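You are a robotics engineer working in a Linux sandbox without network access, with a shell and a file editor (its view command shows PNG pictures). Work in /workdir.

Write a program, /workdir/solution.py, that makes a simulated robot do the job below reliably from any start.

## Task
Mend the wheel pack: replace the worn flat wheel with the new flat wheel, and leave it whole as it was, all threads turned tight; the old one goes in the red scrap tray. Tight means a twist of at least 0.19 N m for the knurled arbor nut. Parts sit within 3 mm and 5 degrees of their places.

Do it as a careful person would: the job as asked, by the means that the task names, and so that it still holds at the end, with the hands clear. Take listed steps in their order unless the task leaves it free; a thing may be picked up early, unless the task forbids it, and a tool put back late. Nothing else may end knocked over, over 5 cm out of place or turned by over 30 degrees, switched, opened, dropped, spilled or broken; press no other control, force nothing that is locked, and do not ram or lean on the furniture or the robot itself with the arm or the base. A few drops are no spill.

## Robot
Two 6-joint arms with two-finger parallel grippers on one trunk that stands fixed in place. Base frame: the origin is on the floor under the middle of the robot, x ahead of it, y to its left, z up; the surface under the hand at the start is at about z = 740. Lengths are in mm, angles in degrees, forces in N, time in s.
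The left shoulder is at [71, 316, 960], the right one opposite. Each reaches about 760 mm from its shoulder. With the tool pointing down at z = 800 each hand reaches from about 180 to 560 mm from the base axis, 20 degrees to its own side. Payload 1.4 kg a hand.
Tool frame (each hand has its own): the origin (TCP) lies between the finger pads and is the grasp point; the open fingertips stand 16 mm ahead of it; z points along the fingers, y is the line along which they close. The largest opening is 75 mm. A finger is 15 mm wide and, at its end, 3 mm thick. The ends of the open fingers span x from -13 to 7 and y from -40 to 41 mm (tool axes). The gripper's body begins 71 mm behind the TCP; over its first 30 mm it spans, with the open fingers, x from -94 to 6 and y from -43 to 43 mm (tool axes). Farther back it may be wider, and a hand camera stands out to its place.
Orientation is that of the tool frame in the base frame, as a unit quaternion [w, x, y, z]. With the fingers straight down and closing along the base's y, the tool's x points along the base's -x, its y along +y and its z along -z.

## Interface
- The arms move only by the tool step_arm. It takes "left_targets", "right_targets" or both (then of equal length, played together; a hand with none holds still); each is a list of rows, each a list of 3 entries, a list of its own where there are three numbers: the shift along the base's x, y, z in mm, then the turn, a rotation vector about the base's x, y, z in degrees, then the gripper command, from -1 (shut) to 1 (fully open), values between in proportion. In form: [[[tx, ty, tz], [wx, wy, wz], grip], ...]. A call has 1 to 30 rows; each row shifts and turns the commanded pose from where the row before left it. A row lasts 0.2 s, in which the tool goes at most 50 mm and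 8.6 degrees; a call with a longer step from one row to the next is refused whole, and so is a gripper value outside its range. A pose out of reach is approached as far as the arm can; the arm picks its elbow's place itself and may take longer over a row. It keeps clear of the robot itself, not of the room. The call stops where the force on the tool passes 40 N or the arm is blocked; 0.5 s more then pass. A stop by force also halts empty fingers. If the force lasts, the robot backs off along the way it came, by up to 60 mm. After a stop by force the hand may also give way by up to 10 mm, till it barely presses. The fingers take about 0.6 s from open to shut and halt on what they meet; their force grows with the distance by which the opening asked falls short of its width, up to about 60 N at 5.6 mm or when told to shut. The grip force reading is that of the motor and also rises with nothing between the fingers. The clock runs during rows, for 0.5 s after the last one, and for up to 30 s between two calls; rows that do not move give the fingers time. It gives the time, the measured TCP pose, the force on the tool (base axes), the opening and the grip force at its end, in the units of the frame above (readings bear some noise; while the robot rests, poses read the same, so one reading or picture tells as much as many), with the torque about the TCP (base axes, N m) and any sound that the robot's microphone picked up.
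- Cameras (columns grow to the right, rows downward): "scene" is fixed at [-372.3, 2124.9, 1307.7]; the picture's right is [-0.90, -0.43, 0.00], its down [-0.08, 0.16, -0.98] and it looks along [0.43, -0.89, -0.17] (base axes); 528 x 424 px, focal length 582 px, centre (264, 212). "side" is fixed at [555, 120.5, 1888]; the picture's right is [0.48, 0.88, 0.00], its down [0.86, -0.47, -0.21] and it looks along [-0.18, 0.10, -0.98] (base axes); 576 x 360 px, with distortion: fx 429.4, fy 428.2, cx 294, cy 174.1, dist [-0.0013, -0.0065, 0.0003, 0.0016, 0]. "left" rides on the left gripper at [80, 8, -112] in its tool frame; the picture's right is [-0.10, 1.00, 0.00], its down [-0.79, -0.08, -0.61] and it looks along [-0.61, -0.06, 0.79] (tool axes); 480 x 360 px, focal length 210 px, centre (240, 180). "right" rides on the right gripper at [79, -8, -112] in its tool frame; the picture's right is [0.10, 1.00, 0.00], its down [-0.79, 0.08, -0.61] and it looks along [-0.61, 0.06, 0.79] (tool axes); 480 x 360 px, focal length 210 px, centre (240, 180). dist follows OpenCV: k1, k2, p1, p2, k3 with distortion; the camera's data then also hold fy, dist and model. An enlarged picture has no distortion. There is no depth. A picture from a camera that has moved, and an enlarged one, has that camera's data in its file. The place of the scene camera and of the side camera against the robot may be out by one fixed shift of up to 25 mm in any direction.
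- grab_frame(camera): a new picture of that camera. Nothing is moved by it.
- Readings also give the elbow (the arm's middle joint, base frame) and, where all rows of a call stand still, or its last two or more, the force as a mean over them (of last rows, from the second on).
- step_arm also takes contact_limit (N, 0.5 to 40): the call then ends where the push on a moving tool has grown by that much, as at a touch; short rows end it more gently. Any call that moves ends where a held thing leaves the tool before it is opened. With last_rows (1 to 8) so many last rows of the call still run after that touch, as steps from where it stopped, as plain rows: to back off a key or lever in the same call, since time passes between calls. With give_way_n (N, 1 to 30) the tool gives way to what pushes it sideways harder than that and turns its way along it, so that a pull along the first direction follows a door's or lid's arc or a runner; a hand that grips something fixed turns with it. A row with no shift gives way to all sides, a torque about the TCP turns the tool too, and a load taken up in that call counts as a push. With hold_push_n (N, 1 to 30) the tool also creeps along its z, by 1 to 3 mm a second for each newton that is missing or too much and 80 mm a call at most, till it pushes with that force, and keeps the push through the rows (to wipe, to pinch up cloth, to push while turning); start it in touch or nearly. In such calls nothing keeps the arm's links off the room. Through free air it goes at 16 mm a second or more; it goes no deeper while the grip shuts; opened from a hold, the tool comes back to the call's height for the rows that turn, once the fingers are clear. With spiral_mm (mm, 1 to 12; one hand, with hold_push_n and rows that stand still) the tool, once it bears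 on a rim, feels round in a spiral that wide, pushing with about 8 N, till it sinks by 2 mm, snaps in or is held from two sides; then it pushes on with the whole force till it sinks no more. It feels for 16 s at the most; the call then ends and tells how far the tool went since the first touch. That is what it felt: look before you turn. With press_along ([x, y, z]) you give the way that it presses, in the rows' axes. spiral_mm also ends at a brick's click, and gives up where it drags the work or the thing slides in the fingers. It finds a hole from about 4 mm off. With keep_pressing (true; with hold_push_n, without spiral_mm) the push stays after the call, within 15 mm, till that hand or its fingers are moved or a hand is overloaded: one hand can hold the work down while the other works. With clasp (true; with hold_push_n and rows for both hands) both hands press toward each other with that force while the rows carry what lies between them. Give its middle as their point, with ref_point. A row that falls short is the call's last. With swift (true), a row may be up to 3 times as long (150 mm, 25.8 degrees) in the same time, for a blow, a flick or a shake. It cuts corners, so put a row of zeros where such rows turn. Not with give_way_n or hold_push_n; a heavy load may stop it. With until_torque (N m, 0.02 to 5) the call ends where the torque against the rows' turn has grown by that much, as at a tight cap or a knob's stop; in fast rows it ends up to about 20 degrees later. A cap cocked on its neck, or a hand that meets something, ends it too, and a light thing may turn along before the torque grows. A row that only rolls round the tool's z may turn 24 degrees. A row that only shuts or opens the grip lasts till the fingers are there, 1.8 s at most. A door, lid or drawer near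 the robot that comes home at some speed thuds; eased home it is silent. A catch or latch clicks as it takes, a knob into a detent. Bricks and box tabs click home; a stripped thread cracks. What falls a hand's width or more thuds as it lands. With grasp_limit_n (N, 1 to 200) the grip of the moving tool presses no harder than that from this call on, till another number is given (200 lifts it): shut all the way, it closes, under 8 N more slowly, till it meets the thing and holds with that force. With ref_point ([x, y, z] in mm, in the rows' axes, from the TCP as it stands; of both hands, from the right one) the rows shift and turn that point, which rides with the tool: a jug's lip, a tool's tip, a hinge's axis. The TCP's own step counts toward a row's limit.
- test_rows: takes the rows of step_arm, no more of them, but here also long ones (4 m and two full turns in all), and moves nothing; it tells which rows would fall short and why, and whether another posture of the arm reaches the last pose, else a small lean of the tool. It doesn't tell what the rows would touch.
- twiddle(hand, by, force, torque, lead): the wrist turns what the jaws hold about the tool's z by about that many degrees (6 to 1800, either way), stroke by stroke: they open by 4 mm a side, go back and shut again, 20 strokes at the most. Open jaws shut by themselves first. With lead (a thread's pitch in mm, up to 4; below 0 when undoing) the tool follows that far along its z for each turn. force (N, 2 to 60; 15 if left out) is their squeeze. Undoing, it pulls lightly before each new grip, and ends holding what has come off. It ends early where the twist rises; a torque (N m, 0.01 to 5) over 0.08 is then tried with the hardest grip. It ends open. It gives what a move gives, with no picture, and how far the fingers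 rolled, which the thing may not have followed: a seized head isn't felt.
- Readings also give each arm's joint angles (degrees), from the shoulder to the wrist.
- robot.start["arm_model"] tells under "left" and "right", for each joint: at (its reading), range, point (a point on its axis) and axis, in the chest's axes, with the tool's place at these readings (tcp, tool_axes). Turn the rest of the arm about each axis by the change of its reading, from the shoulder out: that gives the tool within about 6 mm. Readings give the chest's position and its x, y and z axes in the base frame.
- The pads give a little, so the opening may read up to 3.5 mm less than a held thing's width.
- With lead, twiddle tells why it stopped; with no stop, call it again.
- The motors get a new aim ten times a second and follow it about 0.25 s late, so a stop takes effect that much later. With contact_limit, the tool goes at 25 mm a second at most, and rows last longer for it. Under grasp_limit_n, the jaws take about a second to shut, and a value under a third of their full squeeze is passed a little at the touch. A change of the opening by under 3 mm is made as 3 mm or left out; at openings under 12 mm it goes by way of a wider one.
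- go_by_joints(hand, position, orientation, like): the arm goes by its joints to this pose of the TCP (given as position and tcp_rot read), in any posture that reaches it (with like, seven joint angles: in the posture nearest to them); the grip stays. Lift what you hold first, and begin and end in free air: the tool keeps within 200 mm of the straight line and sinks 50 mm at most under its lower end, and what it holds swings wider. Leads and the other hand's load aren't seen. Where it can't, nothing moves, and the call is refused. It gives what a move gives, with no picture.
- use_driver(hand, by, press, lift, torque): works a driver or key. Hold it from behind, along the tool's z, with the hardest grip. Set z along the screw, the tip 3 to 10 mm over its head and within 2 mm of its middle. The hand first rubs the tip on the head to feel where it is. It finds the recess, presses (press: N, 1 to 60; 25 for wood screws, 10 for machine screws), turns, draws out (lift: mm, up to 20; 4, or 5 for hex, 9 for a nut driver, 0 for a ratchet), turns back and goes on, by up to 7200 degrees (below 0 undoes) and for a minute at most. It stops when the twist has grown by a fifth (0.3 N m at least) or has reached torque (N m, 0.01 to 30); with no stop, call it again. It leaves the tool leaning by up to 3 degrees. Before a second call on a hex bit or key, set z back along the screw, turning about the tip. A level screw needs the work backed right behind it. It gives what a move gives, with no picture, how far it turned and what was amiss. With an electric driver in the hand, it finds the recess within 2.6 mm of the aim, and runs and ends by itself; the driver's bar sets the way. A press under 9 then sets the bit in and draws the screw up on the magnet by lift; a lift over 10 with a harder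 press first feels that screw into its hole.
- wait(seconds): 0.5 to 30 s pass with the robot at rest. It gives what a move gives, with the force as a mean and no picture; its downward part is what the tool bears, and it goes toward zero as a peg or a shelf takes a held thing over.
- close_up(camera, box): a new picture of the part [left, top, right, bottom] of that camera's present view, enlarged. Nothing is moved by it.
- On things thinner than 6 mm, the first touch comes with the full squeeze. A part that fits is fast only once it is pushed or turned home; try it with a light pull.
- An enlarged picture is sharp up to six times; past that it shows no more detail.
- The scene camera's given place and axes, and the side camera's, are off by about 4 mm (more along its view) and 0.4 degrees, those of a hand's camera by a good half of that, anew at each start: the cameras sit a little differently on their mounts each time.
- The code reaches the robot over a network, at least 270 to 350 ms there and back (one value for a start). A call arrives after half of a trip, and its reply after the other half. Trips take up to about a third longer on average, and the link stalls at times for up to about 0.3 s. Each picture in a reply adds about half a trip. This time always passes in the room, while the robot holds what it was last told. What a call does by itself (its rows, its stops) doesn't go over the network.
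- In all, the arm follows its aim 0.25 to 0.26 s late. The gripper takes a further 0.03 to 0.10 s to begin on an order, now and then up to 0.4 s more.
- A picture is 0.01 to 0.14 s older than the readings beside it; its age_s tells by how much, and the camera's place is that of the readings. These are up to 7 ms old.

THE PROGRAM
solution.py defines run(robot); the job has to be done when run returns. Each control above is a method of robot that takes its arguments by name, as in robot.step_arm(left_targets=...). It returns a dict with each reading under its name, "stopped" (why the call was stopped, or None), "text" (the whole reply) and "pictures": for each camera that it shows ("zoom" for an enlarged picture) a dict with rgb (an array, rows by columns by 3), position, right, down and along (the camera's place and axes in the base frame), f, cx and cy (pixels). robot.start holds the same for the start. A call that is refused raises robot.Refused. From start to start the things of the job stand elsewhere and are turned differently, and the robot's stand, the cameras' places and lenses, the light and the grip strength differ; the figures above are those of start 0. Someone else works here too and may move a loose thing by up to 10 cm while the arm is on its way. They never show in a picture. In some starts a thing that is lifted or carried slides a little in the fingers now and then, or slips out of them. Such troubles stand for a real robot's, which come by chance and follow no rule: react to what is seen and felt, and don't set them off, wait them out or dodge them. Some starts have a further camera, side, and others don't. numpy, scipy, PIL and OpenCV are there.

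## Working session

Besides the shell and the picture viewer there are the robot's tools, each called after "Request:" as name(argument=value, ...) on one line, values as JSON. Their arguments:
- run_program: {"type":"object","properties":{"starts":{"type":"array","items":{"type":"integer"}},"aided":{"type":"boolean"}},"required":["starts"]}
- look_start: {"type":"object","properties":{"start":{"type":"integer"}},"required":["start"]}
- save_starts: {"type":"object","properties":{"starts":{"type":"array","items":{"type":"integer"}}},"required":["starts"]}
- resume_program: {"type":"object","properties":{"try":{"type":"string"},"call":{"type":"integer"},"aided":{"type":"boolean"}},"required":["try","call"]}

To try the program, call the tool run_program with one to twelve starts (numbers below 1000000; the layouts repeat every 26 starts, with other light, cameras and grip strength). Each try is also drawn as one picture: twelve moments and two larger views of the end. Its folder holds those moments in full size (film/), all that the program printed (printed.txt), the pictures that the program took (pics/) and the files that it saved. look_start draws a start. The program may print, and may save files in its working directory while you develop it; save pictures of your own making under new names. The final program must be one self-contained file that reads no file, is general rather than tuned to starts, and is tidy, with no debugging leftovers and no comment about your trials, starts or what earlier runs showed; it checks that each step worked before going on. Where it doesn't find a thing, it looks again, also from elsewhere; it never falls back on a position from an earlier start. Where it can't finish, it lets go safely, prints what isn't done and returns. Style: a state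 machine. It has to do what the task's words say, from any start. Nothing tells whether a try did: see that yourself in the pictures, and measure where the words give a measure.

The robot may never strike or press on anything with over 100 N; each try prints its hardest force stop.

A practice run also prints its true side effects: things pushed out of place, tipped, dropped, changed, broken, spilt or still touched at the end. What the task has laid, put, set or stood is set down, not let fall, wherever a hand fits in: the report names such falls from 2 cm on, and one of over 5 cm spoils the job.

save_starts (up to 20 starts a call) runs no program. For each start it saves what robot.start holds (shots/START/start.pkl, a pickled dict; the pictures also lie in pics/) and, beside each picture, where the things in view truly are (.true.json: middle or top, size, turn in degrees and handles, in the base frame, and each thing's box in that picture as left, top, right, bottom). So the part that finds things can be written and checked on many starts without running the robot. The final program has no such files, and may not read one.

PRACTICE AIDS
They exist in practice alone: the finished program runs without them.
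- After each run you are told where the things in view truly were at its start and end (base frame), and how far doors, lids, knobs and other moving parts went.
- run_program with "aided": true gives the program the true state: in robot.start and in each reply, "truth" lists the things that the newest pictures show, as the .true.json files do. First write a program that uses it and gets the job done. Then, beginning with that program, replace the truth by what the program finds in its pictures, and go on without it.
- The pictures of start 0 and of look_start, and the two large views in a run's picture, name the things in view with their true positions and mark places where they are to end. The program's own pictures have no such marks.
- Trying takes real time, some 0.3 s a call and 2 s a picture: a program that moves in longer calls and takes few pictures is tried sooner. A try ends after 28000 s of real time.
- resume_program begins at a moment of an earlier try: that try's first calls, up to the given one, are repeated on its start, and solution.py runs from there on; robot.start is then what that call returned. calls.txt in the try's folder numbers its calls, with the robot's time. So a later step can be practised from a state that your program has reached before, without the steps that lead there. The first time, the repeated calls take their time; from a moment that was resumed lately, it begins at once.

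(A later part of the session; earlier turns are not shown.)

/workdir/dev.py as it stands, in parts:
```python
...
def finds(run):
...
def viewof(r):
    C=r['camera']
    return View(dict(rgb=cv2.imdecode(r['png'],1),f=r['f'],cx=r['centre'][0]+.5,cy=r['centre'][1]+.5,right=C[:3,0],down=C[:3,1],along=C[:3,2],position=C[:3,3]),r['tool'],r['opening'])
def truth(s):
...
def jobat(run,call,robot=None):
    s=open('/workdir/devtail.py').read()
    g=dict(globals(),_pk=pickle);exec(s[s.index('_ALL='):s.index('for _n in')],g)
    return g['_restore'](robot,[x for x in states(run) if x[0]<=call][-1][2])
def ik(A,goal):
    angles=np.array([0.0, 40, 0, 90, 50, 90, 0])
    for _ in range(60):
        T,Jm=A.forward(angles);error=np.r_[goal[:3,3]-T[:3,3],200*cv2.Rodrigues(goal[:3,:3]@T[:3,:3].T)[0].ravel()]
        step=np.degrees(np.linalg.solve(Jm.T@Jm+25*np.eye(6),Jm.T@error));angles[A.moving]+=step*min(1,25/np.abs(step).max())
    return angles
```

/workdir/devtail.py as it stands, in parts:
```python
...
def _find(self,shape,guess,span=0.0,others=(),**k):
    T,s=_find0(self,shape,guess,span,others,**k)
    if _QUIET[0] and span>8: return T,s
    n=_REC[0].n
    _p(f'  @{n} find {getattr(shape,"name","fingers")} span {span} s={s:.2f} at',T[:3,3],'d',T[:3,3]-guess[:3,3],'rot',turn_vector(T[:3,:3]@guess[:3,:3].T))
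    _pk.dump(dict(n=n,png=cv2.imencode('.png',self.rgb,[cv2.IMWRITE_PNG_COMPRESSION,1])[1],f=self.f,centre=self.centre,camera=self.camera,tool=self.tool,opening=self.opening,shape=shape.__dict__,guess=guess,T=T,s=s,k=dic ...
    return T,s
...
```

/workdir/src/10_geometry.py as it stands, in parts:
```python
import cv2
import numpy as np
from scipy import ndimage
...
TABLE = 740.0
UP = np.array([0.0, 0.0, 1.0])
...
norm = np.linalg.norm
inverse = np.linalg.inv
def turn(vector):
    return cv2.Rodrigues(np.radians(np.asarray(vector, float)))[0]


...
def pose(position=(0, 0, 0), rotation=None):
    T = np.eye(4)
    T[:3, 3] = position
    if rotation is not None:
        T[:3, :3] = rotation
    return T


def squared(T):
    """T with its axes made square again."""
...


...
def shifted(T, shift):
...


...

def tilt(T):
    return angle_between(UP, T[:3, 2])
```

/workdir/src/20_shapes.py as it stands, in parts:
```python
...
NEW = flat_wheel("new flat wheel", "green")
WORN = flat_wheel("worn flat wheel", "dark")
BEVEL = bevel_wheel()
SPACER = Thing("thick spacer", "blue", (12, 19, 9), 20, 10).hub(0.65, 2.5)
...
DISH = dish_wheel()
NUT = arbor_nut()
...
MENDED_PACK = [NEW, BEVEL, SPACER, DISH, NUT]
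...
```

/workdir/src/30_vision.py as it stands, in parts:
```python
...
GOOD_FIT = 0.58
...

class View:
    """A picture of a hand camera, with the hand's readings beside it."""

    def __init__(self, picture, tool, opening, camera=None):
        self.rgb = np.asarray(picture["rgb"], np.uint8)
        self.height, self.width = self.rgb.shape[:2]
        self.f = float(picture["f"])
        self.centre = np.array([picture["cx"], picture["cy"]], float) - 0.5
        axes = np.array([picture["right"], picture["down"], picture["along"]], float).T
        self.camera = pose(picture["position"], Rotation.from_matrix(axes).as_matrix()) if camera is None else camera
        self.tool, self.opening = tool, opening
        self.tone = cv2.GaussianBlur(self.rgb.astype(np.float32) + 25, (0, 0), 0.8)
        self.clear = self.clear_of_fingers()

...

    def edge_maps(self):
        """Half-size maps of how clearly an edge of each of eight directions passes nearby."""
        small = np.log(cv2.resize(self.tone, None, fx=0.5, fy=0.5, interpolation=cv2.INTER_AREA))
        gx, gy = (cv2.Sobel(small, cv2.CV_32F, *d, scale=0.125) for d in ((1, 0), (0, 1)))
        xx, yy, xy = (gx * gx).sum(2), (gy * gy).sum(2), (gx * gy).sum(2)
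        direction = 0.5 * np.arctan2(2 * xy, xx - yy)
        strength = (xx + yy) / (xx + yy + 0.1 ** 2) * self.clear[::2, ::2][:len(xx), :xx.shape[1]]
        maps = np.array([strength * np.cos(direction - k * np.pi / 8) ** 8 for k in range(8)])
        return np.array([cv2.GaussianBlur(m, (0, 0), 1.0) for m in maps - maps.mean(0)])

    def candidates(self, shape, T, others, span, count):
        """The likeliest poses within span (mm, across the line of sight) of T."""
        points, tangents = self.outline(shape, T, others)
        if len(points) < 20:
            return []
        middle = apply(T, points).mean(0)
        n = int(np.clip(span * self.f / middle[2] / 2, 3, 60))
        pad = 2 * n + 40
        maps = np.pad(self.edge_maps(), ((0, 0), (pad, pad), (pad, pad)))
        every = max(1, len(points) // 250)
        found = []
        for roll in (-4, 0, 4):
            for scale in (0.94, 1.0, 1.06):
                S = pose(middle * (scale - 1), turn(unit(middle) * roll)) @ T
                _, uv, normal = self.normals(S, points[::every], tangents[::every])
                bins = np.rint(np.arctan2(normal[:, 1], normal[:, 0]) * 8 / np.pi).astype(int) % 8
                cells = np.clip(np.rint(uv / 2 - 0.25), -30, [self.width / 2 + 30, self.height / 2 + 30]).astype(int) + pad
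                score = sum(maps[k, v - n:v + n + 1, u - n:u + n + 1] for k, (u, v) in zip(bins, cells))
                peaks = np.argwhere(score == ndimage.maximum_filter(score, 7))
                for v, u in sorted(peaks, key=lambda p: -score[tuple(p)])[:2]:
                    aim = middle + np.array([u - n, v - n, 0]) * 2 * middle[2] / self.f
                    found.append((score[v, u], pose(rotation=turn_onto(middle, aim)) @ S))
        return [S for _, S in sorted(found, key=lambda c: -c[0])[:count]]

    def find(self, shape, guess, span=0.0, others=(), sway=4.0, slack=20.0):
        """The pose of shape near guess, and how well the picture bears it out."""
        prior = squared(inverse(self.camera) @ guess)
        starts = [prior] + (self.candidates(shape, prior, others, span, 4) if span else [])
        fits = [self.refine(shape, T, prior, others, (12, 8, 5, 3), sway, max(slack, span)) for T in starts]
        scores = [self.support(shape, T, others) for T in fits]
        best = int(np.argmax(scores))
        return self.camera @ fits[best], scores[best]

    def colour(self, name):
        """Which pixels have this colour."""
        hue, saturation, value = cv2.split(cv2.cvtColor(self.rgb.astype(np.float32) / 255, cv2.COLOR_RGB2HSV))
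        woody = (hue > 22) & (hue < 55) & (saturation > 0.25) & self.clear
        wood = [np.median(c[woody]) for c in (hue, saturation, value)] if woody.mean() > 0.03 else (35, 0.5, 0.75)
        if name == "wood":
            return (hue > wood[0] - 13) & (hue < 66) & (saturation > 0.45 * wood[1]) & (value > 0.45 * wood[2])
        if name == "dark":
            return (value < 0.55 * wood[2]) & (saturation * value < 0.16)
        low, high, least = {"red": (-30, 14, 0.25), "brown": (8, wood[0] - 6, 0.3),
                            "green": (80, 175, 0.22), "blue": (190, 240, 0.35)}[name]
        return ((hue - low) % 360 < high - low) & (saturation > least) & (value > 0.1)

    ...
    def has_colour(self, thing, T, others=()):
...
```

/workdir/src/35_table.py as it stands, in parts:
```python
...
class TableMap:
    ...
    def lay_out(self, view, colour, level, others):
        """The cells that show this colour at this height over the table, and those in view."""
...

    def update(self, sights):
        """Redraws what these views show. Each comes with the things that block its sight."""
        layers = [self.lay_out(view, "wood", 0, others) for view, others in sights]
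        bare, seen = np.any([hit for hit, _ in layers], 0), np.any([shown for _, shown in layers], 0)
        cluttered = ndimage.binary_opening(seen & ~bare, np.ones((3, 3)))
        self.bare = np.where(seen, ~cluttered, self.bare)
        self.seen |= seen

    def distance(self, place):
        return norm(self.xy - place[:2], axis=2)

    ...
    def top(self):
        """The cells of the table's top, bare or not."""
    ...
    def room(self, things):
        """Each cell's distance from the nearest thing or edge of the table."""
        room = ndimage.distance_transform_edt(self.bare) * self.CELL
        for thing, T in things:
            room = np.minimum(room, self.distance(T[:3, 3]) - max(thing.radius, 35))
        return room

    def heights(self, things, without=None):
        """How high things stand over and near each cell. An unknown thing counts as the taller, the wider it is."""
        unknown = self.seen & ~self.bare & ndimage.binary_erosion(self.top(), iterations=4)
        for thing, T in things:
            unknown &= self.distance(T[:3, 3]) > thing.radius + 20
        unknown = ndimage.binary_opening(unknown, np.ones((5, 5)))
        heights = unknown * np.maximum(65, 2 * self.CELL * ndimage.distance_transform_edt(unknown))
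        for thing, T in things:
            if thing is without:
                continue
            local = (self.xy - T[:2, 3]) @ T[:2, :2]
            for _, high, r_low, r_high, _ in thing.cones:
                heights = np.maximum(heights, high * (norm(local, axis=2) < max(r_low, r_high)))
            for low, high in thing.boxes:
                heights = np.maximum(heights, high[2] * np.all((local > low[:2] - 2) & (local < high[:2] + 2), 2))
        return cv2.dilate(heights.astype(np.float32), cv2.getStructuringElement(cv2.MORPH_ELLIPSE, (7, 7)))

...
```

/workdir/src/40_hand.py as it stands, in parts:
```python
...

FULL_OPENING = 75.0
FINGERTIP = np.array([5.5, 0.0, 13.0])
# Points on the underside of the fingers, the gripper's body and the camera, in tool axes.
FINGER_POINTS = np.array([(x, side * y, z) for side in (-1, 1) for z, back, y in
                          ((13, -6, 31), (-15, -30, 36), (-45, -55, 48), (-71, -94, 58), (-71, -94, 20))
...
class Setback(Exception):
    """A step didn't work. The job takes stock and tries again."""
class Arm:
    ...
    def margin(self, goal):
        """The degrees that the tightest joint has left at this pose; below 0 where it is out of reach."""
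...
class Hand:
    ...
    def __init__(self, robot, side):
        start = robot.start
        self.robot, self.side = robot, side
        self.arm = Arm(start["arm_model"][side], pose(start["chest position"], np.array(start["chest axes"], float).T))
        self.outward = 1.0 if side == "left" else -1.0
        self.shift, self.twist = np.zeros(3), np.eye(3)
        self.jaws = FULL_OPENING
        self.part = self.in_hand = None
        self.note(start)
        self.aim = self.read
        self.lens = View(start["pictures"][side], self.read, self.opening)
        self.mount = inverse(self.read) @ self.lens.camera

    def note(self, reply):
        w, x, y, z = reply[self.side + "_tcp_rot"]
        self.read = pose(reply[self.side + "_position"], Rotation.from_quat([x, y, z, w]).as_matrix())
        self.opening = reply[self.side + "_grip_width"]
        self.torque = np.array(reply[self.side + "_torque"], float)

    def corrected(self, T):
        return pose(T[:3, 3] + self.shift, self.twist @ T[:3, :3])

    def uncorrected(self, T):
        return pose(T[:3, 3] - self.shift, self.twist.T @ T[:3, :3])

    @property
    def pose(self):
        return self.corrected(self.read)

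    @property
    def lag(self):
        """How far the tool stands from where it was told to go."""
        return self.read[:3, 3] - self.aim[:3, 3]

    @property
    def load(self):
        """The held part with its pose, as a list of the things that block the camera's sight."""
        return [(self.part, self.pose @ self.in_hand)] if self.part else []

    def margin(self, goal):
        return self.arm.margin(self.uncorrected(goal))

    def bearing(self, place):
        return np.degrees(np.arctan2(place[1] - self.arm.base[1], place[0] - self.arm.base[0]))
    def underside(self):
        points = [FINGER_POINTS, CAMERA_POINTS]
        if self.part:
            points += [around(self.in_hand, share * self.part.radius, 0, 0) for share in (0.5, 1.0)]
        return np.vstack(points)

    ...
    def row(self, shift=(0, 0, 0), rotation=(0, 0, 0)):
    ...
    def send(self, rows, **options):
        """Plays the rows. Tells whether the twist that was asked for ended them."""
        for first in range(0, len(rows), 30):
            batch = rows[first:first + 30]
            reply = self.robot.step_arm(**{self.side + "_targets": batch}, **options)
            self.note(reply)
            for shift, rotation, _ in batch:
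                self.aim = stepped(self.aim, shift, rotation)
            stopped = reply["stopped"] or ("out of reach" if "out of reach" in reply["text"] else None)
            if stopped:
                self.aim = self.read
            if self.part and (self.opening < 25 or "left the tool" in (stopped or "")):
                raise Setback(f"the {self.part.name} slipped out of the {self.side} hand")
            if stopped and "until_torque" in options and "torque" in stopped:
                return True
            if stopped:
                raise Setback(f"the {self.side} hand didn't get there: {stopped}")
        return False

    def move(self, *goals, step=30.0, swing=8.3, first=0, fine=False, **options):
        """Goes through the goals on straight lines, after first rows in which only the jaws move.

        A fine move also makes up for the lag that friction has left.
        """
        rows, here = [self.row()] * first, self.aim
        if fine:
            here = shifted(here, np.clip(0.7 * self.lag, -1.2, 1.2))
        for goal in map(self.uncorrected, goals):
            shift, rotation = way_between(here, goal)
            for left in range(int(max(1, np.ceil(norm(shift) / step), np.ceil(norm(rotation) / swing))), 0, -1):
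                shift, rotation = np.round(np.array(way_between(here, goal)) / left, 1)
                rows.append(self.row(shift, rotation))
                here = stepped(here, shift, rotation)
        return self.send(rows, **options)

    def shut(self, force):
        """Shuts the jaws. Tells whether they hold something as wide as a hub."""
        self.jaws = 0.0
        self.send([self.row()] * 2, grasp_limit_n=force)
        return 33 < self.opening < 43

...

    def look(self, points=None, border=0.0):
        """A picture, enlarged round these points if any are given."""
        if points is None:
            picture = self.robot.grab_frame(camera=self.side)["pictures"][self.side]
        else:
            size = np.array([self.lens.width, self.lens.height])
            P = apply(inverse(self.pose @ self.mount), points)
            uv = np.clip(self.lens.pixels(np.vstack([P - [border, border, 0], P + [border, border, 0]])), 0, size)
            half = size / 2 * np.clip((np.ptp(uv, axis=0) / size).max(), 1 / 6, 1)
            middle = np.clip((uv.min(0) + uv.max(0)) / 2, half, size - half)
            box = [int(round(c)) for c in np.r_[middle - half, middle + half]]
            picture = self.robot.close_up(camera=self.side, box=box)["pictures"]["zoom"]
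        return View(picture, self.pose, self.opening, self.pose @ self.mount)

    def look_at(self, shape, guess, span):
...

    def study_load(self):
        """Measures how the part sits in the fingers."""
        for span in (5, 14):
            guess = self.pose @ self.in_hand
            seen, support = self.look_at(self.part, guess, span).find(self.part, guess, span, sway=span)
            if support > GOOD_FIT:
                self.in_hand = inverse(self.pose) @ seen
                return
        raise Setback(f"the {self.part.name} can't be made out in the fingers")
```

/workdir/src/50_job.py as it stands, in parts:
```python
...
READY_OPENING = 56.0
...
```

View /workdir/v/a.png

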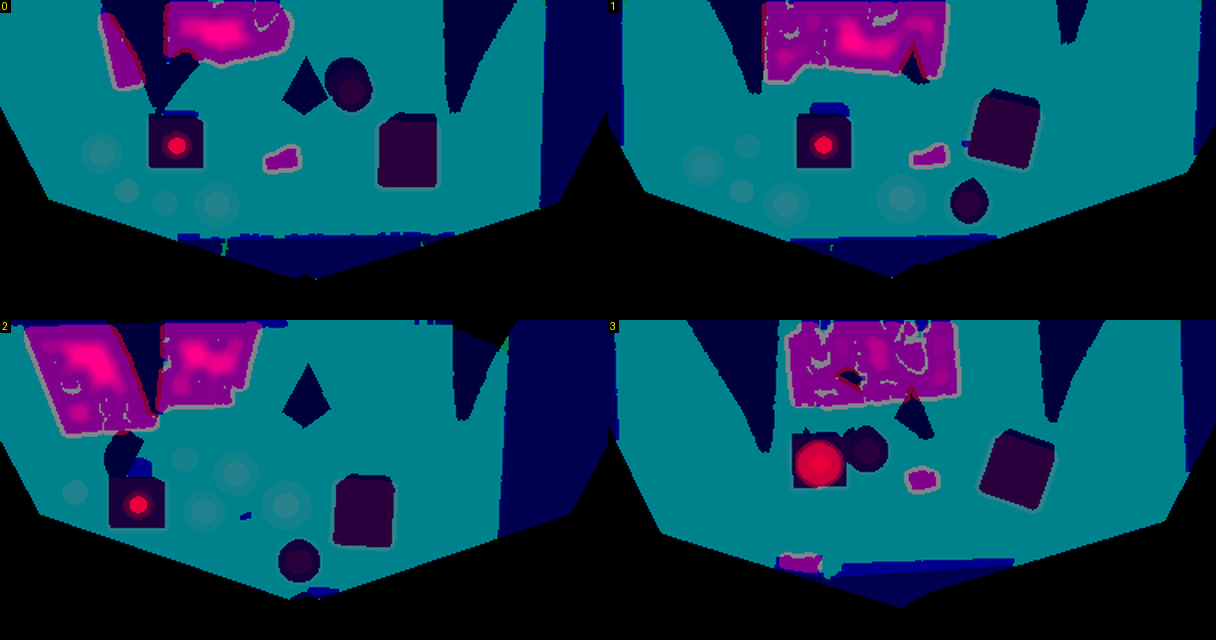

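```bash
cd /workdir && python3 - <<'EOF'
p='src/30_vision.py';s=open(p).read()
s=s.replace('''    def __init__(self, picture, tool, opening, camera=None):
''','''    def __init__(self, picture, hand):
''')
s=s.replace('''        axes = np.array([picture["right"], picture["down"], picture["along"]], float).T
        self.camera = pose(picture["position"], Rotation.from_matrix(axes).as_matrix()) if camera is None else camera
        self.tool, self.opening = tool, opening
''','''        self.tool, self.camera, self.opening, self.wood = hand.pose, hand.pose @ hand.mount, hand.opening, hand.wood
''')
s=s.replace('''    def edge_maps(self):''','''    @cached_property
    def edge_maps(self):''').replace("self.edge_maps()","self.edge_maps")
a=s.index("    def colour(self, name):");b=s.index('        if name == "wood":')
s=s[:a]+'''    @cached_property
    def hsv(self):
        return cv2.split(cv2.cvtColor(self.rgb.astype(np.float32) / 255, cv2.COLOR_RGB2HSV))

    def tone_of_wood(self):
        """The hue, saturation and brightness that the table has in this camera."""
        hue, saturation, _ = self.hsv
        woody = (hue > 22) & (hue < 55) & (saturation > 0.25) & self.clear
        return [np.median(channel[woody]) for channel in self.hsv] if woody.mean() > 0.03 else self.wood

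    def colour(self, name):
        """Which pixels have this colour."""
        (hue, saturation, value), wood = self.hsv, self.wood
'''+s[b:]
s=s.replace('''

class View:''','''

def camera_of(picture):
    """The camera's pose as the arm's readings have it."""
    return squared(pose(picture["position"], np.array([picture["right"], picture["down"], picture["along"]], float).T))


class View:''',1)
open(p,'w').write(s)

p='src/10_geometry.py';s=open(p).read()
s=s.replace("import cv2\n","from functools import cached_property\n\nimport cv2\n",1)
s=s.replace('''def tilt(T):''','''def apart(a, b):
    """The distance between two poses, seen from above."""
    return norm(a[:2, 3] - b[:2, 3])


def heading_of(T):
    return np.degrees(np.arctan2(-T[0, 1], T[1, 1]))


def tilt(T):''')
open(p,'w').write(s)

p='src/35_table.py';s=open(p).read()
a=s.index("    def update(self, sights):");b=s.index("    def distance(")
s=s[:a]+'''    def update(self, sights):
        """Redraws what these views show, trusting the nearer one. Each comes with the things that block its sight."""
        bare, shown = map(np.array, zip(*(self.lay_out(view, "wood", 0, others) for view, others in sights)))
        distance = np.where(shown, [self.distance(view.camera[:3, 3]) for view, _ in sights], np.inf)
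        clutter = (shown & ~bare & (distance < 1.25 * distance.min(0))).any(0)
        self.bare = np.where(shown.any(0), ~ndimage.binary_opening(clutter, np.ones((3, 3))), self.bare)
        self.seen |= shown.any(0)

'''+s[b:]
s=s.replace('''    def heights(self, things, without=None):
        """How high things stand over and near each cell. An unknown thing counts as the taller, the wider it is."""''','''    def heights(self, things, berth, without=None):
        """How high things stand within berth of each cell. An unknown thing counts as the taller, the wider it is."""''')
s=s.replace('''        return cv2.dilate(heights.astype(np.float32), cv2.getStructuringElement(cv2.MORPH_ELLIPSE, (7, 7)))''','''        size = 2 * int(berth / self.CELL) + 1
        return cv2.dilate(heights.astype(np.float32), cv2.getStructuringElement(cv2.MORPH_ELLIPSE, (size, size)))''')
s=s.replace('''            local = (self.xy - T[:2, 3]) @ T[:2, :2]
            for _, high, r_low, r_high, _ in thing.cones:
                heights = np.maximum(heights, high * (norm(local, axis=2) < max(r_low, r_high)))
''','''            local, radius = (self.xy - T[:2, 3]) @ T[:2, :2], self.distance(T[:3, 3])
            for _, high, r_low, r_high, _ in thing.cones:
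                heights = np.maximum(heights, (high + max(0, T[2, 3] - TABLE)) * (radius < max(r_low, r_high)))
''')
s=s.replace('''        room = ndimage.distance_transform_edt(self.bare) * self.CELL
''','''        room = ndimage.distance_transform_edt(self.bare & ndimage.binary_erosion(self.top(), iterations=5)) * self.CELL
''')
open(p,'w').write(s)

p='src/40_hand.py';s=open(p).read()
s=s.replace('''        self.lens = View(start["pictures"][side], self.read, self.opening)
        self.mount = inverse(self.read) @ self.lens.camera
''','''        self.mount = self.given_mount = inverse(self.read) @ camera_of(start["pictures"][side])
        self.wood = (35.0, 0.5, 0.75)
        self.lens = View(start["pictures"][side], self)
''')
s=s.replace('''        return self.arm.margin(self.uncorrected(goal))''','''        """The joints' margin, both by the readings and as the arm truly stands."""
        return min(self.arm.margin(self.uncorrected(goal)), self.arm.margin(goal))''')
s=s.replace("np.clip(0.7 * self.lag, -1.2, 1.2)","np.clip(self.lag, -4, 4)")
s=s.replace("for share in (0.5, 1.0)]","for share in (0.1, 0.5, 1.0)]")
s=s.replace('''        return View(picture, self.pose, self.opening, self.pose @ self.mount)''','''        self.read = camera_of(picture) @ inverse(self.given_mount)
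        return View(picture, self)''')
s=s.replace('''        return [(self.part, self.pose @ self.in_hand)] if self.part else []
''','''        return [(self.part, self.held)] if self.part else []
''')
s=s.replace('''    @property
    def load(self):''','''    @property
    def held(self):
        """The pose of the held part."""
        return self.pose @ self.in_hand

    @property
    def grips_hub(self):
        return self.jaws == 0 and 32 < self.opening < 44

    @property
    def load(self):''')
s=s.replace("self.torque = np.array(reply[self.side + \"_torque\"], float)","self.torque = reply[self.side + \"_torque\"][2]")
s=s.replace('''            if self.part and (self.opening < 25 or "left the tool" in (stopped or "")):''','''            if self.part and (not self.grips_hub or "left the tool" in (stopped or "")):''')
a=s.index("    def shut(self, force):");b=s.index("    def look(self")
s=s[:a]+'''    def shut(self):
        """Shuts the jaws. Tells whether they hold something as wide as a hub."""
        self.jaws = 0.0
        self.send([self.row()] * 2, grasp_limit_n=GRIP_FORCE)
        return self.grips_hub

    def let_go(self):
        """Takes the strain off the arm, then opens the jaws."""
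        self.move(self.pose)
        self.part, self.jaws = None, READY_OPENING
        self.send([self.row()] * 2)

    def pulls_free(self):
        """Whether what the jaws grip follows a light pull upward."""
        gripped = self.pose
        self.move(shifted(gripped, UP * 8), step=2)
        return self.pose[2, 3] - gripped[2, 3] > 4.5

'''+s[b:]
s=s.replace("FULL_OPENING = 75.0\n","FULL_OPENING = 75.0\nREADY_OPENING = 56.0\nGRIP_FORCE = 50.0\n")
a=s.index("    def study_load(self):")
s=s[:a]+'''    def study_load(self):
        """Measures how the part sits in the fingers, in which it may have slid or tipped."""
        for span, tips in ((5, [0]), (14, [0, -14, 14, -28, 28])):
            view, hub = self.look_at(self.part, self.held, span), self.pose @ pose(FINGERTIP * UP)
            guesses = [hub @ pose(rotation=turn([0, tip, 0])) @ inverse(hub) @ self.held for tip in tips]
            seen, support = best_of(view.find(self.part, guess, span, sway=span) for guess in guesses)
            if support > GOOD_FIT:
                self.in_hand = inverse(self.pose) @ seen
                return
        raise Setback(f"the {self.part.name} can't be made out in the fingers")


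'''
open(p,'w').write(s)
p='src/30_vision.py';s=open(p).read()
s=s.replace('''

class View:''','''

def best_of(fits):
    return max(fits, key=lambda fit: fit[1])


class View:''',1)
s=s.replace('''        scores = [self.support(shape, T, others) for T in fits]
        best = int(np.argmax(scores))
        return self.camera @ fits[best], scores[best]
''','''        return best_of((self.camera @ T, self.support(shape, T, others)) for T in fits)
''')
open(p,'w').write(s)
p='dev.py';s=open(p).read()
s=s.replace("position=C[:3,3]),r['tool'],r['opening'])","position=C[:3,3]),FH(r['tool'],C,r['opening'],r.get('wood',(35,.5,.75))))")
s+='''class FH:
    def __init__(s,tool,cam,opening,wood=(35,.5,.75)): s.pose=tool;s.mount=inverse(tool)@cam;s.opening=opening;s.wood=wood
'''
s=s.replace("25/np.abs(step).max())","25/(1e-9+np.abs(step).max()))")
open(p,'w').write(s)
p='devtail.py';s=open(p).read()
s=s.replace("opening=self.opening,","opening=self.opening,wood=self.wood,")
open(p,'w').write(s)
EOF
cat > t.py <<'EOF'
from dev import *
# scores of wrong shapes at the places of right ones
import collections
D=collections.defaultdict(list)
for run in ('010_start8','010_start1'):
    F=[r for r in finds(run) if r['name'] in [p.name for p in MENDED_PACK+[WORN]] and r['k']['span']>=12]
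    for r in F[:12]:
        v=viewof(r);v.wood=v.tone_of_wood()
        for p in (NEW,BEVEL,SPACER,DISH,NUT):
            t=time.time();T,s=v.find(p,r['T'],20,r['k']['others']);D[r['name'],p.name].append((round(s,2),bool(v.has_colour(p,T))))
print(time.time()-t)
for k,v in D.items(): print(k,v)
EOF
python3 t.py
```

```text
0.004412651062011719
('knurled arbor nut', 'new flat wheel') [(0.31, False), (0.24, False), (0.3, False)]
('knurled arbor nut', 'bevel wheel') [(0.27, False), (0.26, False), (0.25, False)]
('knurled arbor nut', 'thick spacer') [(0.54, False), (0.53, False), (0.52, False)]
('knurled arbor nut', 'dish wheel') [(0.24, False), (0.23, False), (0.22, False)]
('knurled arbor nut', 'knurled arbor nut') [(0.81, True), (0.81, True), (0.8, True)]
('dish wheel', 'new flat wheel') [(0.33, False), (0.38, False), (0.32, False)]
('dish wheel', 'bevel wheel') [(0.38, False), (0.41, False), (0.4, False)]
('dish wheel', 'thick spacer') [(0.53, False), (0.6, False), (0.54, False)]
('dish wheel', 'dish wheel') [(0.76, True), (0.78, True), (0.77, True)]
('dish wheel', 'knurled arbor nut') [(0.44, False), (0.45, False), (0.42, False)]
('thick spacer', 'new flat wheel') [(0.46, False), (0.31, False), (0.45, False)]
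('thick spacer', 'bevel wheel') [(0.39, False), (0.34, False), (0.39, False)]
('thick spacer', 'thick spacer') [(0.83, True), (0.81, True), (0.85, True)]
('thick spacer', 'dish wheel') [(0.34, False), (0.32, False), (0.34, False)]
('thick spacer', 'knurled arbor nut') [(0.59, False), (0.58, False), (0.59, False)]
('bevel wheel', 'new flat wheel') [(0.37, False), (0.36, False), (0.37, False)]
('bevel wheel', 'bevel wheel') [(0.79, True), (0.75, True), (0.83, True)]
('bevel wheel', 'thick spacer') [(0.62, False), (0.56, False), (0.69, False)]
('bevel wheel', 'dish wheel') [(0.39, False), (0.36, False), (0.42, False)]
('bevel wheel', 'knurled arbor nut') [(0.48, False), (0.42, False), (0.54, False)]
('worn flat wheel', 'new flat wheel') [(0.81, False), (0.75, False), (0.59, False), (0.83, False), (0.79, False), (0.69, False)]
('worn flat wheel', 'bevel wheel') [(0.43, False), (0.39, False), (0.59, False), (0.43, False), (0.4, False), (0.69, False)]
('worn flat wheel', 'thick spacer') [(0.64, False), (0.5, False), (0.0, False), (0.65, False), (0.56, False), (0.0, False)]
('worn flat wheel', 'dish wheel') [(0.38, False), (0.33, False), (0.0, False), (0.39, False), (0.35, False), (0.0, False)]
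('worn flat wheel', 'knurled arbor nut') [(0.56, False), (0.44, False), (0.0, False), (0.56, False), (0.44, False), (0.0, False)]
('new flat wheel', 'new flat wheel') [(0.79, True)]
('new flat wheel', 'bevel wheel') [(0.42, False)]
('new flat wheel', 'thick spacer') [(0.6, False)]
('new flat wheel', 'dish wheel') [(0.35, False)]
('new flat wheel', 'knurled arbor nut') [(0.52, False)]
```

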